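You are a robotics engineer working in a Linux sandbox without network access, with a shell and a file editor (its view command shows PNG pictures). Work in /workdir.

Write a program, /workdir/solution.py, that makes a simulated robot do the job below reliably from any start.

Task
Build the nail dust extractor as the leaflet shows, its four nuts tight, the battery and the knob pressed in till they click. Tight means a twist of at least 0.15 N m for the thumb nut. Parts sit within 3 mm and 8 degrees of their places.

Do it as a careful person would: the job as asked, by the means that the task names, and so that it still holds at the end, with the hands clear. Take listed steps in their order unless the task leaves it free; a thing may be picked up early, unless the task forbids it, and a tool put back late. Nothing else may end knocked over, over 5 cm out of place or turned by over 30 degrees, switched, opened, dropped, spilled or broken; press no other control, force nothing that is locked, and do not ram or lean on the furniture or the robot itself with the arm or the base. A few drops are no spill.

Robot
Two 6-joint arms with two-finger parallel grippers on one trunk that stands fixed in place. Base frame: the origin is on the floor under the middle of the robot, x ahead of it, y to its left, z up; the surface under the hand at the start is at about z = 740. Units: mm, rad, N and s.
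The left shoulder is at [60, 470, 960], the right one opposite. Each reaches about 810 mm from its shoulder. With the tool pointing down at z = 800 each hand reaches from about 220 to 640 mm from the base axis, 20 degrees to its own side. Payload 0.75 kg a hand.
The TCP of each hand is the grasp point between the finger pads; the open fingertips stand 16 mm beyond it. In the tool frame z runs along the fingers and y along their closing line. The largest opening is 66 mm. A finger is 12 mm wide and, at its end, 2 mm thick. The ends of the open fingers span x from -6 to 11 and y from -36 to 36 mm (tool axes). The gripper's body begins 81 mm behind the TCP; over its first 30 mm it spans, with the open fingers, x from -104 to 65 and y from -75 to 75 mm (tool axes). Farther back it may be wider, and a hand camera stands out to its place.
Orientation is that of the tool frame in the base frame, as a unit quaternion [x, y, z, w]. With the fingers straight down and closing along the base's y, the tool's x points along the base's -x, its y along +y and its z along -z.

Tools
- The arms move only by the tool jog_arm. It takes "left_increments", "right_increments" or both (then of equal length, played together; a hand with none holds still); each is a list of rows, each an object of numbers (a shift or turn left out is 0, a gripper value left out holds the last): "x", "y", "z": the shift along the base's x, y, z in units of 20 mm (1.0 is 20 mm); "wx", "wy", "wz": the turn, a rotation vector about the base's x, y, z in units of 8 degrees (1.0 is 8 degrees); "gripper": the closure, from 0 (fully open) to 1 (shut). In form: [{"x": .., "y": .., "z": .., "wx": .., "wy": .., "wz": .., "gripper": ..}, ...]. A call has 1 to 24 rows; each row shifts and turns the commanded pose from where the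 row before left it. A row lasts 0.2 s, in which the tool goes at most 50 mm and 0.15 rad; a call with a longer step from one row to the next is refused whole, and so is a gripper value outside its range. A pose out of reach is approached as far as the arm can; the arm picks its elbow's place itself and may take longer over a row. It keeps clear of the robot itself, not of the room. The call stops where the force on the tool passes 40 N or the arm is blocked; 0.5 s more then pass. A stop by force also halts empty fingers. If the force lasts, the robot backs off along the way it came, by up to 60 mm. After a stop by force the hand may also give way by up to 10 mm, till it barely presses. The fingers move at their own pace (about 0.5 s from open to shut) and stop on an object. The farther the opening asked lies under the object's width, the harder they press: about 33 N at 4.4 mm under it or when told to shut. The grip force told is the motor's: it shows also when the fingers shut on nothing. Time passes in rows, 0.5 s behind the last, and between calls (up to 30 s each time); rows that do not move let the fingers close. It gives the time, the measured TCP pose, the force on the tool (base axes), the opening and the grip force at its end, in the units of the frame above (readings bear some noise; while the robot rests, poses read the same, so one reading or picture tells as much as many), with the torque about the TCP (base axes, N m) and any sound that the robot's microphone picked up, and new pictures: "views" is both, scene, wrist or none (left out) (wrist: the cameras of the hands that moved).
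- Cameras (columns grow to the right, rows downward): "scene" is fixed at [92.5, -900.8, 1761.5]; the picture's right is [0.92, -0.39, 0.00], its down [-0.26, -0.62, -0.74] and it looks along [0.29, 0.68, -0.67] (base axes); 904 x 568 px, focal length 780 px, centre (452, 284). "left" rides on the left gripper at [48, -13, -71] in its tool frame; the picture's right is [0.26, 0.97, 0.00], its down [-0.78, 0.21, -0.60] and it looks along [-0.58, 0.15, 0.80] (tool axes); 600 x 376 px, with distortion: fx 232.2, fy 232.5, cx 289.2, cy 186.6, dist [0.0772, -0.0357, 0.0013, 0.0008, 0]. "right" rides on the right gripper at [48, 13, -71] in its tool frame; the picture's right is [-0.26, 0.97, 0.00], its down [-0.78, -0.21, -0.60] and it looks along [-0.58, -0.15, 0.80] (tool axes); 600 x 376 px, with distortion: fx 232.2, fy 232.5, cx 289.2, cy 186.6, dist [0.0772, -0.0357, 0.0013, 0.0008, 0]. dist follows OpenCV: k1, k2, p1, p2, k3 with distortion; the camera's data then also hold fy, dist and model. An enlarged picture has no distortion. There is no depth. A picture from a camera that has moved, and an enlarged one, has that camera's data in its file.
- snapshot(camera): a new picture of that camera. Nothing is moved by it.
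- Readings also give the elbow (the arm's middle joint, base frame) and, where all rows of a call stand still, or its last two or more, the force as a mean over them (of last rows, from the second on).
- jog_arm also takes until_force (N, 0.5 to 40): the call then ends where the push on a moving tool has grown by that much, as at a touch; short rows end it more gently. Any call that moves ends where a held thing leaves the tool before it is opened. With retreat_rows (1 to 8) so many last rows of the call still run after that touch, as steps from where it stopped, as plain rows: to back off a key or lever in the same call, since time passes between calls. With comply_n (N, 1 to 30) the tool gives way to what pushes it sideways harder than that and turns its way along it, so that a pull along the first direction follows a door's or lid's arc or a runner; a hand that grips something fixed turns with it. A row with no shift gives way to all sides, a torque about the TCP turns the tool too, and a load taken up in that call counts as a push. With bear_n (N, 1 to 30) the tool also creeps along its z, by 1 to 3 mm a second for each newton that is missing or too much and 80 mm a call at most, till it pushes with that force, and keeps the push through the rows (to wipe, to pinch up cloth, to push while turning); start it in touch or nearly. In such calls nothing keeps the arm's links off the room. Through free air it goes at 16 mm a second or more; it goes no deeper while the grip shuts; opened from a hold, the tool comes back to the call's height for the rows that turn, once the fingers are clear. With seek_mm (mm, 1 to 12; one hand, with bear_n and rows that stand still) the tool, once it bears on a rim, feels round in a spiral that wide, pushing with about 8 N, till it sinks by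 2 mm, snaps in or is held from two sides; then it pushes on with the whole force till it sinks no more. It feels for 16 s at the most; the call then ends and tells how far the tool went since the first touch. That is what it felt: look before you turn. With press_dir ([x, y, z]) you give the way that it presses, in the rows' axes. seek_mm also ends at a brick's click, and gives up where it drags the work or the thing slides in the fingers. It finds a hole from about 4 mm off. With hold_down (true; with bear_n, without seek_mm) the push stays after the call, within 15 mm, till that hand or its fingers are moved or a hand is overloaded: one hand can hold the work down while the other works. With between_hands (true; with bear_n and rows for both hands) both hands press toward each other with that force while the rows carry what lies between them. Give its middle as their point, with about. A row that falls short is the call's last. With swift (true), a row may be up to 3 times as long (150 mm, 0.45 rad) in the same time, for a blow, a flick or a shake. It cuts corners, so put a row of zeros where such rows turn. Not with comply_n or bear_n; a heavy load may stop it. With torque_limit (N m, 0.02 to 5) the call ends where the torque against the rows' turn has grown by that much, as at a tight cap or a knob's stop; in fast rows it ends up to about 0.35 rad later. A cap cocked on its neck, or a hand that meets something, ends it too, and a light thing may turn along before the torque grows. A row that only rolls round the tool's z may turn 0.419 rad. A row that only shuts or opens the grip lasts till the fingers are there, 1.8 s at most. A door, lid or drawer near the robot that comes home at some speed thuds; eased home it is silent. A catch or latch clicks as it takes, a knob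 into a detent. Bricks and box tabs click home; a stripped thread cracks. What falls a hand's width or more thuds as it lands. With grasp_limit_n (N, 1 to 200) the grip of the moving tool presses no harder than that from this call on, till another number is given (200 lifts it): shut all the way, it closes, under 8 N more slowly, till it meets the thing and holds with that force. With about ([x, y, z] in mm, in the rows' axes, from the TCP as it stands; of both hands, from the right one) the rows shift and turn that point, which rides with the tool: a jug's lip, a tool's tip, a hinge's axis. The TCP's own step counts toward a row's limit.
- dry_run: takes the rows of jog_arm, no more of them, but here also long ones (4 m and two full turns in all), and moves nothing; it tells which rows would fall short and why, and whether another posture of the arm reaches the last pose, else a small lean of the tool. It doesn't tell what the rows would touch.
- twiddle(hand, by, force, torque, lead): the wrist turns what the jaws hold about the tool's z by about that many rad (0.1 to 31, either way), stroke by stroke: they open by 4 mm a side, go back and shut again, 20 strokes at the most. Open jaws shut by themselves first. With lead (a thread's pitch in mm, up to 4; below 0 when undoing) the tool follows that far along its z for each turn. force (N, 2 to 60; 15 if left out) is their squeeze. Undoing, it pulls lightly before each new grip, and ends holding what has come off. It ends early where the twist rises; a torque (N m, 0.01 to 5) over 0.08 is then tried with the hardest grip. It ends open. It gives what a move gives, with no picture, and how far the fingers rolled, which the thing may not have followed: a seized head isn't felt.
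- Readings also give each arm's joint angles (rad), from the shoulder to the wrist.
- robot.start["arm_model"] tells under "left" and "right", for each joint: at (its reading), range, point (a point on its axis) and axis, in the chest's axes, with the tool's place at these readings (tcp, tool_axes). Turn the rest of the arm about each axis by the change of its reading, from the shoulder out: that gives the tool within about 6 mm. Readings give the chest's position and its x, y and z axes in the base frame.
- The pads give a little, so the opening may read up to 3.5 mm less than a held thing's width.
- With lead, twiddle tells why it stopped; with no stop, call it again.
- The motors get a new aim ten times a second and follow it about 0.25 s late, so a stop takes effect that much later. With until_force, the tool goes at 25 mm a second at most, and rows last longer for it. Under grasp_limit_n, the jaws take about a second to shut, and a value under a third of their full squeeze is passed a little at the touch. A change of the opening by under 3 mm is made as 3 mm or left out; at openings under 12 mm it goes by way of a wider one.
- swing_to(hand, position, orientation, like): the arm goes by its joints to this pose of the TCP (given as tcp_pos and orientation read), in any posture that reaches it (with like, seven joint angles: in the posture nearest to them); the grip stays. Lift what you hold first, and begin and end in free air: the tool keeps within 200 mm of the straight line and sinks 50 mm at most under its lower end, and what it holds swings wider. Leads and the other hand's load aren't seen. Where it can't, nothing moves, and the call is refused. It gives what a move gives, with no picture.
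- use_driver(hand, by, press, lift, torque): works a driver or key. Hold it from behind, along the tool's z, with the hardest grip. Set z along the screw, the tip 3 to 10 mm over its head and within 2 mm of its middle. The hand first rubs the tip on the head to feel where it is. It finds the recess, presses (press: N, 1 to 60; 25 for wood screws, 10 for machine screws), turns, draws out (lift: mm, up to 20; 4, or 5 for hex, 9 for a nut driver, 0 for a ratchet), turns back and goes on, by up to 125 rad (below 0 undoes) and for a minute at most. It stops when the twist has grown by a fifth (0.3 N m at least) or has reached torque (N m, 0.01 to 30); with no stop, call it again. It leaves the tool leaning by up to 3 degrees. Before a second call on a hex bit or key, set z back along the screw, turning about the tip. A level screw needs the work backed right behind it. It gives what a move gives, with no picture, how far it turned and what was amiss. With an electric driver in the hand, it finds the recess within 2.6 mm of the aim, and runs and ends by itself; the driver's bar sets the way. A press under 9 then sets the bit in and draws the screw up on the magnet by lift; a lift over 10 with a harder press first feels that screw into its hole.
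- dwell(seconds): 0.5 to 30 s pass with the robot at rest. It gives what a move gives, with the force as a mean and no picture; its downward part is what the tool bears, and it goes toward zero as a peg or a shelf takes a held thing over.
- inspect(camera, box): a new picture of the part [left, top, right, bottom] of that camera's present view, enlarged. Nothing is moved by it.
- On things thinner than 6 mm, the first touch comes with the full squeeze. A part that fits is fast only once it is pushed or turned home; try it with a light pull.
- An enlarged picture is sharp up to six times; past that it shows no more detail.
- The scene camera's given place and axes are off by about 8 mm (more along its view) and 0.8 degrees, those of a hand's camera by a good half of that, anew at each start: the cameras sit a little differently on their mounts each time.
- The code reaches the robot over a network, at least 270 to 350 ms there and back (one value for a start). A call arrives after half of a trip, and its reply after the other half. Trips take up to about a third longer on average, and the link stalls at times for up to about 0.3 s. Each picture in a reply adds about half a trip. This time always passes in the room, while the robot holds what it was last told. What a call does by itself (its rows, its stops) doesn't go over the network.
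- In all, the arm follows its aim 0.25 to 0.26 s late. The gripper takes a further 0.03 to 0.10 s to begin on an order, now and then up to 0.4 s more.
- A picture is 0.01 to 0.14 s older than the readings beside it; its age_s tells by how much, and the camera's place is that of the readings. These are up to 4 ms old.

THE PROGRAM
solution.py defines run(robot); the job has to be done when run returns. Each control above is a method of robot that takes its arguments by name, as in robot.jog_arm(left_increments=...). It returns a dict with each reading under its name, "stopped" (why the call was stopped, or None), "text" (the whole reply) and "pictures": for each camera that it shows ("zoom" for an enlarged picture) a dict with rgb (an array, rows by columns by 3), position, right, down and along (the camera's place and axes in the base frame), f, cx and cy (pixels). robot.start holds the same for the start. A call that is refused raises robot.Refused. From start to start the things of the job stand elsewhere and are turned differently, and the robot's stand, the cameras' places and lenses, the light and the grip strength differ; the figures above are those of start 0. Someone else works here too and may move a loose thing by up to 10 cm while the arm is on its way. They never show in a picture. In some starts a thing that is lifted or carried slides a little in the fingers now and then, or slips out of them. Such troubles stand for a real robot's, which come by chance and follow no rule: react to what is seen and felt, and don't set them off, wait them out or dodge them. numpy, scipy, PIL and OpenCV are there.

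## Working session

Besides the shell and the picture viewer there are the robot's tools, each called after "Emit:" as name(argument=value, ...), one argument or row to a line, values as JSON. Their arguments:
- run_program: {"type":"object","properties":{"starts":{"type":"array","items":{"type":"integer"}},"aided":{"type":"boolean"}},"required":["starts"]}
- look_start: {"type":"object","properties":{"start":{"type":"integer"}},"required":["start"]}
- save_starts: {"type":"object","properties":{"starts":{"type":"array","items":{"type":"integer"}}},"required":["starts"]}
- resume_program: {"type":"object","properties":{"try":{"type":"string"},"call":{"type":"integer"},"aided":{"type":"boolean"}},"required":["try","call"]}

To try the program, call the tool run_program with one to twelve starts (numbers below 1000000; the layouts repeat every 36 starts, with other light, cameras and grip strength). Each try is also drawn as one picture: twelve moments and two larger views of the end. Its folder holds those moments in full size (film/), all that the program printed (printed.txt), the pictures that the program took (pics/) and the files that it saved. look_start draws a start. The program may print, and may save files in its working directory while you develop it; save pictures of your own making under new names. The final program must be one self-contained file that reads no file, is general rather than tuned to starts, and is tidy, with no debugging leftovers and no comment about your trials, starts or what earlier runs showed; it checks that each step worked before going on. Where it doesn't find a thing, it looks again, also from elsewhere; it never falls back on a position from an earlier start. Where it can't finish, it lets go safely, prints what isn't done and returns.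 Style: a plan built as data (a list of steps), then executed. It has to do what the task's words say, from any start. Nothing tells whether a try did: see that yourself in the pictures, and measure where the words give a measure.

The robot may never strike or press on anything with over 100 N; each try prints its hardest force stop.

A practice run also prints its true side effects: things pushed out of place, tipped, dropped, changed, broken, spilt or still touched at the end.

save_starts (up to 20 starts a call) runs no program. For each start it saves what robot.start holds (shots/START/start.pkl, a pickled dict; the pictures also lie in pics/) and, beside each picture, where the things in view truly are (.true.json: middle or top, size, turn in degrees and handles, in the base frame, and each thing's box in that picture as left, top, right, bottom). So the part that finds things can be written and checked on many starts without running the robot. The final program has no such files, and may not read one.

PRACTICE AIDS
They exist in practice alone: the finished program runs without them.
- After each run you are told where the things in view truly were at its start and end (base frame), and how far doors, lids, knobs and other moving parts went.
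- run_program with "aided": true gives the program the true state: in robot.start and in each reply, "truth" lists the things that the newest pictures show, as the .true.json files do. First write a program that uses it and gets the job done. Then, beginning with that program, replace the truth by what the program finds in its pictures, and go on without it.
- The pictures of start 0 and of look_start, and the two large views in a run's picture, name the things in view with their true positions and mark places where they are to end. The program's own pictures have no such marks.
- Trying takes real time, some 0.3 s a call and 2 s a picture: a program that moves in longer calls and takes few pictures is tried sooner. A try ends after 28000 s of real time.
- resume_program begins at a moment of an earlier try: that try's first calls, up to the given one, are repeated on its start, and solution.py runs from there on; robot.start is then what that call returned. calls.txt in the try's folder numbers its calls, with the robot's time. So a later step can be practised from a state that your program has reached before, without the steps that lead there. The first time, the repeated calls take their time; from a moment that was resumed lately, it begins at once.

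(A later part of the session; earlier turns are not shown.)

```bash
cd /workdir; cat $(ls -d runs/013*)/log.txt
```

```text
r 233.45235059857504
    212 t474.9 tgt 743.0 tip [290.2 429.7 743.1] read [288.3 425.3 758.2] cmd [286.3 424.5 758.3] F [ 1.7 -0.4  4.5]
    213 t476.1 tgt 742.0 tip [289.5 429.7 741.2] read [287.6 425.3 756.3] cmd [286.4 424.5 757.3] F [0.5 1.8 7.8]
    214 t477.2 tgt 741.0 tip [289.6 429.8 741.1] read [287.7 425.4 756.2] cmd [286.5 424.5 756.4] F [-1.  -0.3 12.4]
    215 t478.4 tgt 740.0 tip [289.6 429.8 741.1] read [287.7 425.4 756.2] cmd [286.6 424.4 755.4] F [-1.3  0.3 14.4]
    216 t479.6 tgt 739.0 tip [289.7 429.9 741. ] read [287.8 425.5 756.1] cmd [286.8 424.4 754.5] F [-3.1 -0.5 20.3]
    217 t480.9 tgt 738.0 tip [289.7 429.9 741. ] read [287.8 425.5 756.1] cmd [287.  424.3 753.5] F [-5.   0.4 26.9]
   wait 218 t483.6 tgt 738.0 tip [289.7 430.  740.9] read [287.8 425.6 756. ] cmd [287.  424.3 753.5] F [-5.5  0.7 28. ]
   up 219 t484.8 tgt 740.0 tip [289.5 429.8 741.2] read [287.6 425.4 756.3] cmd [292.2 423.3 762.5] F [ 3.4 -0.9 -2.8]
   up 220 t486.0 tgt 742.0 tip [290.5 429.9 742.1] read [288.6 425.4 757.2] cmd [291.9 423.4 764.4] F [ 4.5 -2.1 -6.8]
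   up 221 t487.2 tgt 744.0 tip [291.9 429.4 744.2] read [290.  424.9 759.3] cmd [291.8 423.4 766.4] F [ 5.5 -1.1 -7.9]
   up 222 t488.4 tgt 746.0 tip [291.2 429.2 745.8] read [289.3 424.8 760.9] cmd [291.8 423.4 768.4] F [ 3.9  0.  -8.7]
   pre 224 t491.8 tgt 750.0 tip [290.3 429.1 750. ] read [288.5 424.9 765.1] cmd [286.3 424.6 765.3] F [ 1.9 -0.1  4.1]
   STOP 225 jog_arm stopped in row 7 (left hand): the force on the tool changed by as much as was asked; the commanded pose now lies on the row's line, as far along as the tool got
   until3 225 t494.0 tgt 741.2 tip [289.4 429.6 741.2] read [287.6 425.2 756.3] cmd [287.6 425.2 756.3] F [ 0.1  0.3 -4.1]
   wait 226 t495.8 tgt 741.2 tip [288.5 429.8 741. ] read [286.6 425.5 756.1] cmd [287.6 425.2 756.3] F [ 0.5 -0.7  0.6]
   pre 228 t499.4 tgt 750.0 tip [288.5 428.4 752.6] read [286.6 424.3 767.7] cmd [286.3 424.3 765.3] F [ 1.9 -0.5  4.5]
   STOP 229 jog_arm stopped in row 8 (left hand): the force on the tool changed by as much as was asked; the commanded pose now lies on the row's line, as far along as the tool got
   until6 229 t501.9 tgt 741.1 tip [288.2 429.  741.1] read [286.3 424.6 756.2] cmd [286.3 424.6 756.2] F [ 5.  -2.4  1.4]
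   wait 230 t503.7 tgt 741.1 tip [287.5 429.7 741.2] read [285.6 425.3 756.3] cmd [286.3 424.6 756.2] F [-1.8 -0.8 -0.8]
time: 503.7
left_tcp_pos: [285.6, 425.3, 756.3]
left_orientation: [0.111, 0.994, 0.0, -0.005]
left_ft_force: [-1.8, -0.8, -0.8]
left_mean force: [0.67, -1.34, 0.38]
left_ft_torque: [-0.08, -0.24, 0.01]
left_finger_gap: 0.0
left_grasp_force: 23.2
left_joint angles: [0.197, 0.237, 0.0, 2.552, -0.002, 0.363, -0.024]
left_elbow: [186.0, 445.1, 1238.1]
right_tcp_pos: [304.3, -429.0, 1022.2]
right_orientation: [0.033, 0.999, -0.006, -0.023]
right_ft_force: [-0.5, -0.1, 0.4]
right_mean force: [-0.13, 0.09, -0.17]
right_ft_torque: [-0.01, 0.0, 0.02]
right_finger_gap: 66.0
right_grasp_force: 0.1
right_
   STOP 231 jog_arm stopped in row 4 (left hand): the force on the tool passed its limit at 52 N (the readings are from after the stop); the commanded pose is now the measured one
   stopped 231 t505.5 tgt 741.1 tip [287.6 430.1 741.1] read [285.7 425.7 756.2] cmd [285.7 425.7 756.2] F [-0.1  2.5  4. ]
r 450.0
    241 t522.9 tgt 743.0 tip [330.1 109.9 742.7] read [322.6 105.3 757.1] cmd [323.4 103.4 760.1] F [-1.1  2.8  3. ]
    242 t524.1 tgt 742.0 tip [329.8 110.2 741.6] read [322.3 105.6 756. ] cmd [323.5 103.4 759.1] F [-1.1  2.   3.1]
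    243 t525.3 tgt 741.0 tip [329.5 110.7 740.7] read [322.  106.1 755.1] cmd [323.5 103.3 758.2] F [-2.9  5.1  6. ]
    244 t526.5 tgt 740.0 tip [329.6 110.7 740.7] read [322.1 106.1 755.1] cmd [323.5 103.2 757.2] F [-0.4  3.2  9.2]
    245 t527.7 tgt 739.0 tip [329.6 110.7 740.7] read [322.1 106.1 755.1] cmd [323.6 103.1 756.3] F [-2.1  4.3 10.8]
    246 t528.9 tgt 738.0 tip [329.6 110.6 740.7] read [322.1 106.  755.1] cmd [323.6 103.  755.4] F [-6.2 10.1 12.1]
    247 t530.1 tgt 737.0 tip [329.6 110.6 740.7] read [322.1 106.  755.1] cmd [323.7 102.9 754.4] F [-6.7  9.5 13.4]
    248 t531.3 tgt 736.0 tip [329.7 110.6 740.7] read [322.2 106.  755.1] cmd [323.8 102.7 753.5] F [-7.  10.5 14.6]
    249 t532.5 tgt 735.0 tip [329.7 110.6 740.7] read [322.2 106.  755.1] cmd [323.9 102.5 752.7] F [-8.1 11.5 17.8]
    250 t533.7 tgt 734.0 tip [329.7 110.6 740.7] read [322.2 106.  755.1] cmd [324.1 102.3 751.8] F [-7.5 11.4 18.2]
    251 t534.9 tgt 733.0 tip [329.8 110.6 740.6] read [322.3 106.  755. ] cmd [324.2 102.1 750.9] F [-7.1 11.5 22.5]
   wait 252 t537.7 tgt 733.0 tip [329.8 110.5 740.6] read [322.3 105.9 755. ] cmd [324.2 102.1 750.9] F [-7.4 11.5 24.2]
   up 253 t538.9 tgt 735.0 tip [330.8 108.5 740.7] read [323.2 103.9 755.1] cmd [328.3  96.3 771.1] F [ 1.9 -3.7 -2.3]
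   up 254 t540.1 tgt 737.0 tip [331.1 108.2 740.9] read [323.5 103.5 755.3] cmd [328.1  96.7 772.9] F [ 1.5 -3.4 -3.6]
   up 255 t541.3 tgt 739.0 tip [331.1 108.2 741. ] read [323.5 103.5 755.4] cmd [327.9  97.  774.7] F [ 5.1 -7.3 -5.4]
   up 256 t542.5 tgt 741.0 tip [331.1 108.1 741.8] read [323.5 103.4 756.2] cmd [327.7  97.3 776.6] F [ 4.3 -6.3 -6.1]
   pre 258 t545.9 tgt 750.0 tip [329.9 109.5 748.8] read [322.4 104.9 763.2] cmd [323.7 103.2 767.3] F [ 1.  -1.3  3.4]
   STOP 259 jog_arm stopped in row 7 (left hand): the force on the tool changed by as much as was asked; the commanded pose now lies on the row's line, as far along as the tool got
   until3 259 t548.1 tgt 740.6 tip [330.3 109.2 740.6] read [322.7 104.6 755. ] cmd [322.7 104.6 755. ] F [ 0.9 -0.1  3.3]
   wait 260 t549.9 tgt 740.6 tip [330.3 109.2 740.7] read [322.7 104.6 755.1] cmd [322.7 104.6 755. ] F [ 0.7 -0.8  1.2]
   pre 262 t553.3 tgt 750.0 tip [334.8 103.7 761.3] read [327.2  99.  775.6] cmd [324.9 102.4 768.1] F [ 0.7 -2.6  3.9]
   STOP 263 jog_arm stopped in row 11 (left hand): the force on the tool changed by as much as was asked; the commanded pose now lies on the row's line, as far along as the tool got
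   until6 263 t556.4 tgt 741.3 tip [333.2 104.9 741.3] read [325.4 100.2 755.7] cmd [325.4 100.2 755.7] F [ 1.  -1.3 -1. ]
   wait 264 t558.2 tgt 741.3 tip [331.7 106.9 741.7] read [324.  102.3 756.1] cmd [325.4 100.2 755.7] F [-2.8  3.6 -0.8]
time: 558.2
left_tcp_pos: [324.0, 102.3, 756.1]
left_orientation: [0.459, 0.888, 0.009, 0.011]
left_ft_force: [-2.8, 3.6, -0.8]
left_mean force: [-1.95, 2.93, -0.79]
left_ft_torque: [-0.23, -0.07, 0.01]
left_finger_gap: 0.0
left_grasp_force: 0.0
left_joint angles: [0.96, 0.66, 0.0, 1.663, -0.037, 0.808, 0.03]
left_elbow: [191.8, 281.0, 1160.1]
right_tcp_pos: [304.2, -429.0, 1022.3]
right_orientation: [0.033, 0.999, -0.006, -0.023]
right_ft_force: [-0.5, 0.1, -0.2]
right_mean force: [-0.18, 0.06, 0.09]
right_ft_torque: [-0.01, 0.01, -0.03]
right_finger_gap: 66.0
right_grasp_force: 0.0
right_joi
   bear 265 t560.6 tgt 741.3 tip [332.2 106.5 740.6] read [324.5 101.8 755. ] cmd [325.4 100.2 755.7] F [-10.6  13.6  22.1]
time: 560.6
left_tcp_pos: [324.5, 101.8, 755.0]
left_orientation: [0.459, 0.888, 0.008, 0.013]
left_ft_force: [-10.6, 13.6, 22.1]
left_mean force: [-9.35, 12.45, 20.13]
left_ft_torque: [0.04, 0.04, 0.01]
left_finger_gap: 0.0
left_grasp_force: 0.1
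left_joint angles: [0.96, 0.661, 0.0, 1.662, -0.037, 0.803, 0.03]
left_elbow: [192.9, 279.8, 1160.1]
right_tcp_pos: [304.2, -429.0, 1022.3]
right_orientation: [0.033, 0.999, -0.006, -0.023]
right_ft_force: [0.4, -0.4, -0.8]
right_mean force: [-0.07, -0.08, 0.26]
right_ft_torque: [0.0, -0.01, -0.02]
right_finger_gap: 66.0
right_grasp_force: 0.0
right_j
   after 266 t562.0 tgt 741.3 tip [332.2 106.5 740.7] read [324.5 101.8 755.1] cmd [325.4 100.2 755.7] F [-10.4  14.   20.9]
   up30 267 t563.4 tgt 741.3 tip [328.9 110.6 745.6] read [321.5 106.1 760. ] cmd [325.4 100.2 755.7] F [ 1.1 -1.3 -5.3]
skip (630, 345)
r 583.5451996203893
    281 t585.3 tgt 743.0 tip [629.4 344.5 742.2] read [626.3 333.6 756.1] cmd [632.4 333.5 765.7] F [-6.5  0.7  5.6]
    282 t586.6 tgt 742.0 tip [630.1 344.5 742.4] read [627.  333.6 756.3] cmd [632.5 333.5 764.8] F [-6.9  1.6  2.4]
    283 t587.8 tgt 741.0 tip [630.7 344.9 742.1] read [627.6 334.  756. ] cmd [632.5 333.5 763.9] F [-4.2  0.7  4. ]
    284 t589.0 tgt 740.0 tip [630.7 344.9 742. ] read [627.6 334.  755.9] cmd [632.7 333.4 763. ] F [-7.5  2.2  6. ]
    285 t590.2 tgt 739.0 tip [630.8 344.9 742. ] read [627.7 334.  755.9] cmd [632.8 333.4 762.1] F [-10.3   3.    7. ]
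    286 t591.4 tgt 738.0 tip [630.8 344.9 741.9] read [627.7 334.  755.8] cmd [633.  333.3 761.3] F [-9.4  2.2  7.4]
    287 t592.6 tgt 737.0 tip [631.2 344.8 742. ] read [628.1 333.9 755.9] cmd [633.2 333.3 760.6] F [-19.3   4.6   5.8]
    288 t593.8 tgt 736.0 tip [631.6 344.4 742.1] read [628.5 333.5 756. ] cmd [633.5 333.2 759.8] F [-17.2   4.2   6.9]
    289 t595.0 tgt 735.0 tip [632.1 344.6 742.1] read [629.  333.6 756. ] cmd [633.7 333.1 759.1] F [-6.5  1.2 10. ]
    290 t596.2 tgt 734.0 tip [632.2 344.6 742.2] read [629.1 333.6 756.1] cmd [634.1 333.1 758.4] F [-19.6   3.9   9.1]
    291 t597.4 tgt 733.0 tip [632.5 344.5 742.2] read [629.4 333.5 756.1] cmd [634.4 333.  757.8] F [-9.3  1.3  9.8]
    292 t598.5 tgt 732.0 tip [632.7 344.9 741.9] read [629.6 333.9 755.8] cmd [634.8 332.9 757.2] F [ 1.7 -0.6 14.5]
    293 t599.7 tgt 731.0 tip [632.8 344.9 742. ] read [629.7 333.9 755.9] cmd [635.2 332.8 756.6] F [-12.4   2.8  13.1]
    294 t600.9 tgt 730.0 tip [633.6 344.6 742.3] read [630.5 333.6 756.2] cmd [635.6 332.7 756. ] F [-19.6   4.2  11.4]
    295 t602.1 tgt 729.0 tip [635.9 344.1 742.3] read [632.8 333.  756.2] cmd [636.1 332.5 755.5] F [-21.5   5.7  10.9]
    296 t603.3 tgt 728.0 tip [636.2 344.  742.3] read [633.1 332.9 756.2] cmd [636.6 332.4 755.1] F [-21.3   5.5  11.6]
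   wait 297 t606.1 tgt 728.0 tip [636.5 344.3 742.3] read [633.4 333.2 756.2] cmd [636.6 332.4 755.1] F [-17.1   3.8  10.5]
   up 298 t607.3 tgt 730.0 tip [637.  344.3 742.5] read [633.9 333.2 756.4] cmd [643.8 330.6 783.9] F [18.6 -5.8 -3.2]
   up 299 t608.5 tgt 732.0 tip [636.8 344.6 742.6] read [633.7 333.5 756.5] cmd [642.9 330.8 784.9] F [21.5 -6.3 -4.5]
   up 300 t609.7 tgt 734.0 tip [635.1 345.2 742.4] read [632.  334.1 756.3] cmd [642.2 331.  786.2] F [22.2 -5.6 -3.6]
   up 301 t610.9 tgt 736.0 tip [634.5 345.  742.6] read [631.4 333.9 756.5] cmd [641.5 331.2 787.5] F [20.5 -5.2 -4.1]
   pre 303 t614.5 tgt 750.0 tip [632.6 345.4 754.3] read [629.5 334.4 768.2] cmd [632.3 333.6 772.7] F [ 2.9 -0.6  3.4]
   STOP 304 jog_arm stopped in row 4 (left hand): the force on the tool changed by as much as was asked; the commanded pose now lies on the row's line, as far along as the tool got
   until3 304 t616.1 tgt 747.6 tip [631.  346.2 747.6] read [627.9 335.3 761.5] cmd [627.9 335.3 761.5] F [ 8.  -0.6 -2.3]
   wait 305 t617.9 tgt 747.6 tip [629.2 346.2 750.9] read [626.2 335.4 764.8] cmd [627.9 335.3 761.5] F [-14.    2.6  -1.4]
   pre 307 t621.5 tgt 750.0 tip [635.5 342.9 771.5] read [632.4 331.9 785.4] cmd [632.  332.2 772.7] F [-6.3  2.6  3.2]
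   nostop 308 t624.5 tgt 750.0 tip [636.8 342.6 751.5] read [633.6 331.5 765.4] cmd [632.  332.2 750.7] F [-1.4  0.7  3.7]
time: 624.5
left_tcp_pos: [633.6, 331.5, 765.4]
left_orientation: [0.114, 0.993, 0.013, 0.016]
left_ft_force: [-1.4, 0.7, 3.7]
left_ft_torque: [0.02, 0.26, 0.04]
left_finger_gap: 0.0
left_grasp_force: 0.0
left_joint angles: [0.248, 1.103, 0.0, 0.728, -0.031, 1.283, 0.026]
left_elbow: [346.0, 398.1, 1042.0]
right_tcp_pos: [304.2, -429.0, 1022.3]
right_orientation: [0.033, 0.999, -0.006, -0.023]
right_ft_force: [-0.1, 1.3, 0.6]
right_ft_torque: [0.01, 0.05, 0.0]
right_finger_gap: 66.0
right_grasp_force: 0.0
right_joint angles: [0.168, -0.326, 0.0, 2.037, -0.003, 1.48, 0.234]
right_elbow: [21.0, 
   bear 309 t627.0 tgt 750.0 tip [638.3 342.4 742. ] read [635.1 331.2 755.9] cmd [632.  332.2 750.7] F [-24.4   6.3  22. ]
time: 627.0
left_tcp_pos: [635.1, 331.2, 755.9]
left_orientation: [0.114, 0.993, 0.013, 0.017]
left_ft_force: [-24.4, 6.3, 22.0]
left_mean force: [-20.23, 4.79, 16.18]
left_ft_torque: [0.09, 0.62, 0.03]
left_finger_gap: 0.0
left_grasp_force: 0.2
left_joint angles: [0.246, 1.126, 0.0, 0.716, -0.031, 1.271, 0.028]
left_elbow: [346.9, 397.9, 1036.1]
right_tcp_pos: [304.2, -429.0, 1022.3]
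right_orientation: [0.033, 0.999, -0.006, -0.023]
right_ft_force: [-0.1, -0.4, -0.5]
right_mean force: [0.06, 0.0, -0.13]
right_ft_torque: [0.01, 0.0, -0.02]
right_finger_gap: 66.0
right_grasp_force: 0.0
right_jo
   after 310 t628.4 tgt 750.0 tip [638.5 342.4 742. ] read [635.3 331.2 755.9] cmd [632.  332.2 750.7] F [-22.1   4.7  21. ]
   up30 311 t629.8 tgt 750.0 tip [635.3 342.9 742.3] read [632.1 331.9 756.2] cmd [632.  332.2 750.7] F [19.  -4.6  0. ]
```

```bash
cd /workdir && wc -l src/*.py dev/*.py && cat src/a_geometry.py src/b_arm.py
```

```text
   164 src/a_geometry.py
   230 src/b_arm.py
   292 src/c_vision.py
   182 src/d_parts.py
    70 src/e_calibration.py
   113 src/f_bench.py
   117 src/g_survey.py
   143 src/h_finder.py
    92 src/i_planner.py
    61 src/j_worker.py
    49 dev/base0.py
     4 dev/build.py
    20 dev/c1.py
    26 dev/c2.py
    38 dev/c3.py
    15 dev/c4.py
     6 dev/cl.py
    12 dev/col.py
    11 dev/f3.py
    15 dev/fr.py
     9 dev/fr2.py
    42 dev/harness.py
    12 dev/i1.py
    20 dev/i2.py
    13 dev/k1.py
    10 dev/l2.py
    25 dev/lay.py
    31 dev/ld.py
     9 dev/m1.py
    38 dev/m2.py
    20 dev/m3.py
    42 dev/m4.py
    17 dev/m5.py
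    57 dev/m6.py
    59 dev/m7.py
    12 dev/mont.py
    36 dev/p1.py
    36 dev/pf.py
    22 dev/plot.py
    18 dev/rect.py
    10 dev/s1.py
    23 dev/s2.py
    10 dev/s3.py
    15 dev/s4.py
    13 dev/s5.py
    26 dev/tri.py
     8 dev/v1.py
   105 dev/vis0.py
    94 dev/x_close.py
    46 dev/x_id.py
    25 dev/x_survey.py
    33 dev/x_t1.py
    26 dev/x_t2.py
  2622 total
import itertools

import cv2
import numpy as np
from scipy.spatial import ConvexHull
from scipy.spatial.transform import Rotation

TABLE = 740.0
UP = np.array([0.0, 0.0, 1.0])


# ---------------------------------------------------------------- geometry

def spin(vector):
    """Rotation matrix of a rotation vector."""
    return cv2.Rodrigues(np.array(vector, float))[0]


def unspin(matrix):
    """Rotation vector of a rotation matrix."""
    axis = np.array([matrix[2, 1] - matrix[1, 2], matrix[0, 2] - matrix[2, 0], matrix[1, 0] - matrix[0, 1]]) / 2
    sine, cosine = np.linalg.norm(axis), (np.trace(matrix) - 1) / 2
    if cosine < -0.99:
        return Rotation.from_matrix(matrix).as_rotvec()
    return axis * (np.arctan2(sine, cosine) / sine if sine > 1e-9 else 1.0)


def pose(place=(0, 0, 0), axes=None):
    result = np.eye(4)
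    result[:3, 3] = place
    if axes is not None:
        result[:3, :3] = axes
    return result


def flat(place, yaw=0.0):
    return pose(place, spin([0, 0, yaw]))


def inverse(a):
    return pose(-a[:3, :3].T @ a[:3, 3], a[:3, :3].T)


def carry(a, points):
    return np.asarray(points) @ a[:3, :3].T + a[:3, 3]


def shifted(a, shift):
    return pose(shift) @ a


def raised(a, height):
    return shifted(a, height * UP)


def nudged(a, twist, pivot):
    """The pose a, turned by twist[3:] about the pivot and shifted by twist[:3]."""
    turn = spin(twist[3:])
    return pose(pivot - turn @ pivot + twist[:3], turn) @ a


def twist_between(a, b, pivot):
    """The twist about the pivot that takes pose a to pose b."""
    change = b @ inverse(a)
    return np.r_[carry(change, pivot) - pivot, unspin(change[:3, :3])]


def blend(a, b, t):
    turn = unspin(b[:3, :3] @ a[:3, :3].T)
    return pose(a[:3, 3] + t * (b[:3, 3] - a[:3, 3]), spin(t * turn) @ a[:3, :3])


def line_of(a, b, step, turn_step=0.1):
    """Poses along the straight way from a to b, without a."""
    twist = twist_between(a, b, a[:3, 3])
    count = int(max(np.linalg.norm(twist[:3]) / step, np.linalg.norm(twist[3:]) / turn_step)) + 1
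    return [blend(a, b, (i + 1) / count) for i in range(count)]


def hand_pose(place, yaw=0.0, lean=0.0):
    """Fingers down, closing across the heading yaw, their tips swung towards that heading by lean."""
    return pose(place, spin([0, 0, yaw]) @ spin([0, -lean, 0]) @ np.diag([-1.0, 1.0, -1.0]))


def yaw_of(a):
    return np.arctan2(a[1, 0], a[0, 0])


def tilt_of(a):
    return np.arccos(np.clip(a[2, 2], -1, 1))


def is_upright(a):
    return tilt_of(a) < 0.6


def wrapped(angle):
    return (angle + np.pi) % (2 * np.pi) - np.pi


def unit(vector):
    return np.asarray(vector, float) / (np.linalg.norm(vector) + 1e-12)


def heading(vector):
    return np.arctan2(vector[1], vector[0])


def spread(shift, turn):
    """Covariance of a twist with these deviations (mm, degrees), one for all axes or one for each."""
    return np.diag(np.r_[np.broadcast_to(shift, 3), np.radians(np.broadcast_to(turn, 3))] ** 2)


def moved_spread(covariance, offset):
    """A twist's covariance, told about a pivot that lies at this offset from its own."""
    lever = np.eye(6)
    lever[:3, 3:] = np.cross(np.eye(3), offset).T
    return lever @ covariance @ lever.T


def grid(middle, half_x, half_y, step):
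    x, y = np.meshgrid(np.arange(-half_x, half_x + 0.1, step), np.arange(-half_y, half_y + 0.1, step))
    return np.c_[x.ravel(), y.ravel(), 0 * x.ravel()] + middle


def compass(count):
    """So many level unit vectors, evenly spread."""
    angles = np.arange(count) * 2 * np.pi / count
    return np.c_[np.cos(angles), np.sin(angles), 0 * angles]


class Solid:
    """A convex body."""

    def __init__(self, corners):
        self.corners = np.array(corners, float)
        planes = np.unique(ConvexHull(self.corners).equations.round(5), axis=0)
        self.normals, self.levels = planes[:, :3].T, planes[:, 3]

    def distance(self, points):
        return (points @ self.normals + self.levels).max(-1)

    def hides(self, points, eye, grown):
        here, there = points @ self.normals + self.levels - grown, eye @ self.normals + self.levels - grown
        crossing = here / np.where(here == there, 1e-9, here - there)
        enter, leave = np.where(here > 0, crossing, 0).max(-1), np.where(there > 0, crossing, 1).min(-1)
        return (enter < leave) & ~((here > 0) & (there > 0)).any(-1)

    def skin(self, step):
        """Points on its surface, about a step apart."""
        points = []
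        for a, b, c in self.corners[ConvexHull(self.corners).simplices]:
            count = int(max(np.linalg.norm([b - a, c - a, c - b], axis=1)) / step * 2) + 1
            points += [a + (i * (b - a) + j * (c - a)) / count for i in range(count + 1) for j in range(count + 1 - i)]
        points = np.array(points)
        return np.vstack([self.corners, points[np.unique(np.floor(points / step), axis=0, return_index=True)[1]]])


def box(xs, ys, zs):
    return Solid(list(itertools.product(xs, ys, zs)))


class Trouble(Exception):
    """Something that didn't work."""


# ---------------------------------------------------------------- arms

class Chain:
    """Kinematics of one arm: waist, shoulder, elbow, forearm roll, wrist pitch and wrist roll."""
    AXES = np.eye(3)[[2, 1, 1, 2, 1, 2]]
    LINKS = np.array([[0, 0, 0], [59.55, 0, 300], [0, 0, 300], [0, 0, 0], [0, 0, 0], [0, 0, 199.7]])

    def __init__(self, model, chest):
        self.shoulder = carry(chest, model["point"][1])
        self.base = chest[:3, :3]

    def forward(self, q, jacobian=False):
        turn, place = self.base, self.shoulder
        axes, points = np.empty((6, 3)), np.empty((6, 3))
        for j in range(6):
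            axes[j], points[j] = turn @ self.AXES[j], place
            turn = turn @ spin(self.AXES[j] * q[j])
            place = place + turn @ self.LINKS[j]
        if jacobian:
            return pose(place, turn), np.vstack([np.cross(axes, place - points).T, axes.T])
        return pose(place, turn)

    def wrist(self, tool):
        """The wrist's place, from the shoulder."""
        return (carry(tool, -self.LINKS[5]) - self.shoulder) @ self.base

    def solve(self, tool):
        """The elbow-up joint angles for a pose; None where there are none."""
        wrist = self.wrist(tool)
        upper, fore, stretch = np.linalg.norm([self.LINKS[1], self.LINKS[2], wrist], axis=1)
        cosine = (stretch ** 2 - upper ** 2 - fore ** 2) / (2 * upper * fore)
        if abs(cosine) > 1:
            return None
        bend, crank = np.arccos(cosine), np.arctan2(*self.LINKS[1, [0, 2]])
        pitch = np.arctan2(np.hypot(*wrist[:2]), wrist[2]) - np.arctan2(fore * np.sin(bend), upper + fore * cosine)
        rest = (self.base @ spin([0, 0, heading(wrist)]) @ spin([0, pitch + bend, 0])).T @ tool[:3, :3]
        return np.array([heading(wrist), pitch - crank, bend + crank,
                         heading(rest[:, 2]), tilt_of(rest), np.arctan2(rest[2, 1], -rest[2, 0])])


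def finger_solids(side):
    """The tip and the root of a shut finger, in the tool frame."""
    slices = [(16, -1.5, 8.5, 1.5), (-35, -12.7, 19.7, 20), (-58, -20, 30, 21), (-81, -20, 22, 21)]
    corners = [(x, side * y, z) for z, left, right, thick in slices for x in (left, right) for y in (0, thick)]
    return [Solid(corners[:8]), Solid(corners[4:])]


FINGERS = {side: finger_solids(side) for side in (1, -1)}
FINGER_SKIN = np.vstack([FINGERS[1][0].skin(5), FINGERS[1][1].skin(12)])
BODY_SKIN = np.vstack([solid.skin(14) for solid in (
    box((-30, 30), (-76, 76), (-110, -81)),
    Solid([(x, y, z) for x, z in ((55, -59), (67, -72), (57, -86), (42, -72)) for y in (-24, 24)]),
    Solid([(x, y, z) for x, z in ((-104, -81), (-118, -112), (-75, -146), (-66, -100)) for y in (-24, 24)]))]
    + [box((-32, 32), (-35, 35), (-225, -130)).corners])
FINGERTIP = np.array([3.5, 0, 16])


def hand_skin(gap):
    finger = FINGER_SKIN + [0, gap / 2, 0]
    return np.vstack([finger, finger * [1, -1, 1], BODY_SKIN])


class Arm:
    """One arm with its hand. All poses that it takes and gives are true ones, as far as it is calibrated."""
    LOWEST, HIGHEST = np.array([-1.5, -1.0, 0.4, -1.5, 0.3, -2.95]), np.array([1.5, 1.2, 2.8, 1.5, 2.12, 2.95])

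    def __init__(self, robot, side):
        start = robot.start
        self.robot, self.side, self.reply = robot, side, start
        self.chain = Chain(start["arm_model"][side], pose(start["chest position"], np.transpose(start["chest axes"])))
        self.lens = start["pictures"][side]
        self.nominal_mount = inverse(self.read_pose()) @ camera_pose(self.lens)
        self.offsets, self.mount, self.slack = np.zeros(6), np.eye(4), 7.0
        self.command, self.aim = self.read_pose(), self.angles
        self.way, self.trim = np.zeros(6), np.zeros(6)
        self.load, self.grip = None, None

    def reading(self, name):
        return self.reply[self.side + "_" + name]

    def read_pose(self):
        return pose(self.reading("tcp_pos"), Rotation.from_quat(self.reading("orientation")).as_matrix())

    @property
    def angles(self):
        return self.chain.solve(self.read_pose())

    @property
    def tool(self):
        return self.chain.forward(self.angles + self.offsets)

    @property
    def target(self):
        """The pose that the tool was last sent to."""
        return self.chain.forward(self.aim + self.offsets)

    @property
    def error(self):
        """The twist from where the tool is to where it was sent."""
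        tool = self.tool
        return twist_between(tool, self.target, tool[:3, 3])

    @property
    def gap(self):
        return self.reading("finger_gap")

    def posture(self, tool):
        """Motor angles that bring the tool to a pose; None if it is out of reach."""
        q = self.chain.solve(tool)
        if q is None:
            return None
        q = q - self.offsets
        return q if (q > self.LOWEST).all() and (q < self.HIGHEST).all() else None

    def lifted(self, tool, level, reach):
        """The pose raised to a level, and drawn in till the wrist is within this reach."""
        tool = raised(tool, max(0, level - tool[2, 3]))
        wrist = self.chain.wrist(tool)
        excess = np.hypot(*wrist[:2]) - np.sqrt(reach ** 2 - wrist[2] ** 2)
        return shifted(tool, -max(0, excess) * self.chain.base @ unit(wrist * [1, 1, 0]))

    def skin(self):
        """Points on the hand and on what it holds, in the tool frame."""
        points = hand_skin(self.gap)
        return points if self.load is None else np.vstack([points, carry(self.grip, self.load.kind.skin)])

    def send(self, commands, **options):
        """Plays these commanded poses as rows."""
        rows = []
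        for goal in commands:
            for target in line_of(self.command, goal, 48, 0.14):
                twist = twist_between(self.command, target, self.command[:3, 3])
                values = np.r_[twist[:3] / 20, twist[3:] / np.radians(8)]
                rows.append(dict(zip(("x", "y", "z", "wx", "wy", "wz"), values.tolist())))
                self.command = target
        for first in range(0, len(rows), 24):
            self.jog(rows[first:first + 24], **options)

    def jog(self, rows, **options):
        self.reply = self.robot.jog_arm(**{self.side + "_increments": rows}, **options)
        if self.reply["stopped"]:
            self.command, self.aim = self.read_pose(), self.angles
            raise Stopped(self.reply["stopped"])

    def lead(self, q):
        """By how much each joint has to be led for its sag and for its friction, the way it last went."""
        out = np.hypot(*self.chain.wrist(self.chain.forward(q))[:2])
        sag, friction = np.array([[0, 2.5 - 0.061 * out, -6, 0, 0, 0], [2, 9.7 + 0.0234 * out, 8, 2, 1, 3]])
        return (sag + self.way * friction) / 1000

    def play(self, postures, hold=1):
        commands = []
        for q in postures:
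            self.way = np.clip(self.way + (q - self.aim) / 0.0015, -1, 1)
            commands.append(self.chain.forward(q + self.lead(q) + self.trim))
            self.aim = q
        self.send(commands + commands[-1:] * hold)

    def follow(self, poses, hold=1):
        postures = [self.posture(tool) for tool in poses]
        if any(q is None for q in postures):
            raise Trouble("the way is out of the %s arm's reach" % self.side)
        self.play(postures, hold)

    def slide(self, goal, step=20.0):
        """A straight move."""
        self.follow(line_of(self.target, goal, step))

    def correct(self, gain=0.7):
        """Trims the next moves by the present error. The wrist takes it up, as it has the least friction."""
        joints, axes = [1, 3, 4, 5], [0, 1, 2, 5]
        jacobian = self.chain.forward(self.angles + self.offsets, True)[1]
        self.trim[joints] += gain * np.linalg.solve(jacobian[np.ix_(axes, joints)], self.error[axes])
        self.trim = np.clip(self.trim, -0.04, 0.04)

    def descend(self, goal, tolerance=0.7):
        """Comes down to a pose through free air, more exactly with each stage."""
        height = self.target[2, 3] - goal[2, 3]
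        stages = [stage for stage in (13, 8, 4) if stage < height - 3]
        for stage in stages:
            self.slide(raised(goal, stage), 8)
            self.correct(0.85 if stage == stages[0] else 0.6)
        self.slide(goal, 3)
        for _ in range(5):
            error = self.error
            if np.hypot(*error[:2]) < tolerance and error[2] > -1.2 and abs(error[5]) < tolerance / 75:
                break
            self.correct(0.5)
            self.play([self.aim])

    def anchor(self):
        """Makes the commanded pose known exactly. Free air only."""
        goal = self.chain.forward(self.aim + self.lead(self.aim))
        self.reply = self.robot.swing_to(hand=self.side, position=goal[:3, 3].tolist(),
                                         orientation=Rotation.from_matrix(goal[:3, :3]).as_quat().tolist(),
                                         like=list(self.reading("joint angles")))
        self.command = goal

    def open_to(self, gap, **options):
        self.jog([{"gripper": float(np.clip(1 - gap / 66, 0, 1))}], **options)

    def camera(self, tool):
        return tool @ self.nominal_mount @ self.mount

    def view_of(self, picture):
        q = self.chain.solve(camera_pose(picture) @ inverse(self.nominal_mount))
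        tool = self.chain.forward(q + self.offsets)
        view = View(picture, self.camera(tool))
        view.tool, view.angles = tool, q
        view.covers = [(solid, tool @ pose([0, side * self.gap / 2, 0]), self.slack)
                       for side in (1, -1) for solid in FINGERS[side]]
        view.load = [(solid, tool @ self.grip, 1.0) for solid in self.load.kind.shape.solids] if self.load else []
        return view

    def look(self):
        return self.view_of(self.robot.snapshot(camera=self.side)["pictures"][self.side])

    def zoom(self, points, margin=6):
        """An enlarged picture of the place that these points span."""
        pixels = View(self.lens, self.camera(self.tool)).project(np.asarray(points, float))
        size = np.array(self.lens["rgb"].shape[1::-1])
        low, high = np.clip(pixels.min(0) - margin, 0, size - 30), np.clip(pixels.max(0) + margin, 30, size)
        box_ = [int(value) for value in (*low, *np.maximum(high, low + 30))]
        return self.view_of(self.robot.inspect(camera=self.side, box=box_)["pictures"]["zoom"])


class Stopped(Trouble):
    """A move that the robot cut short."""
```

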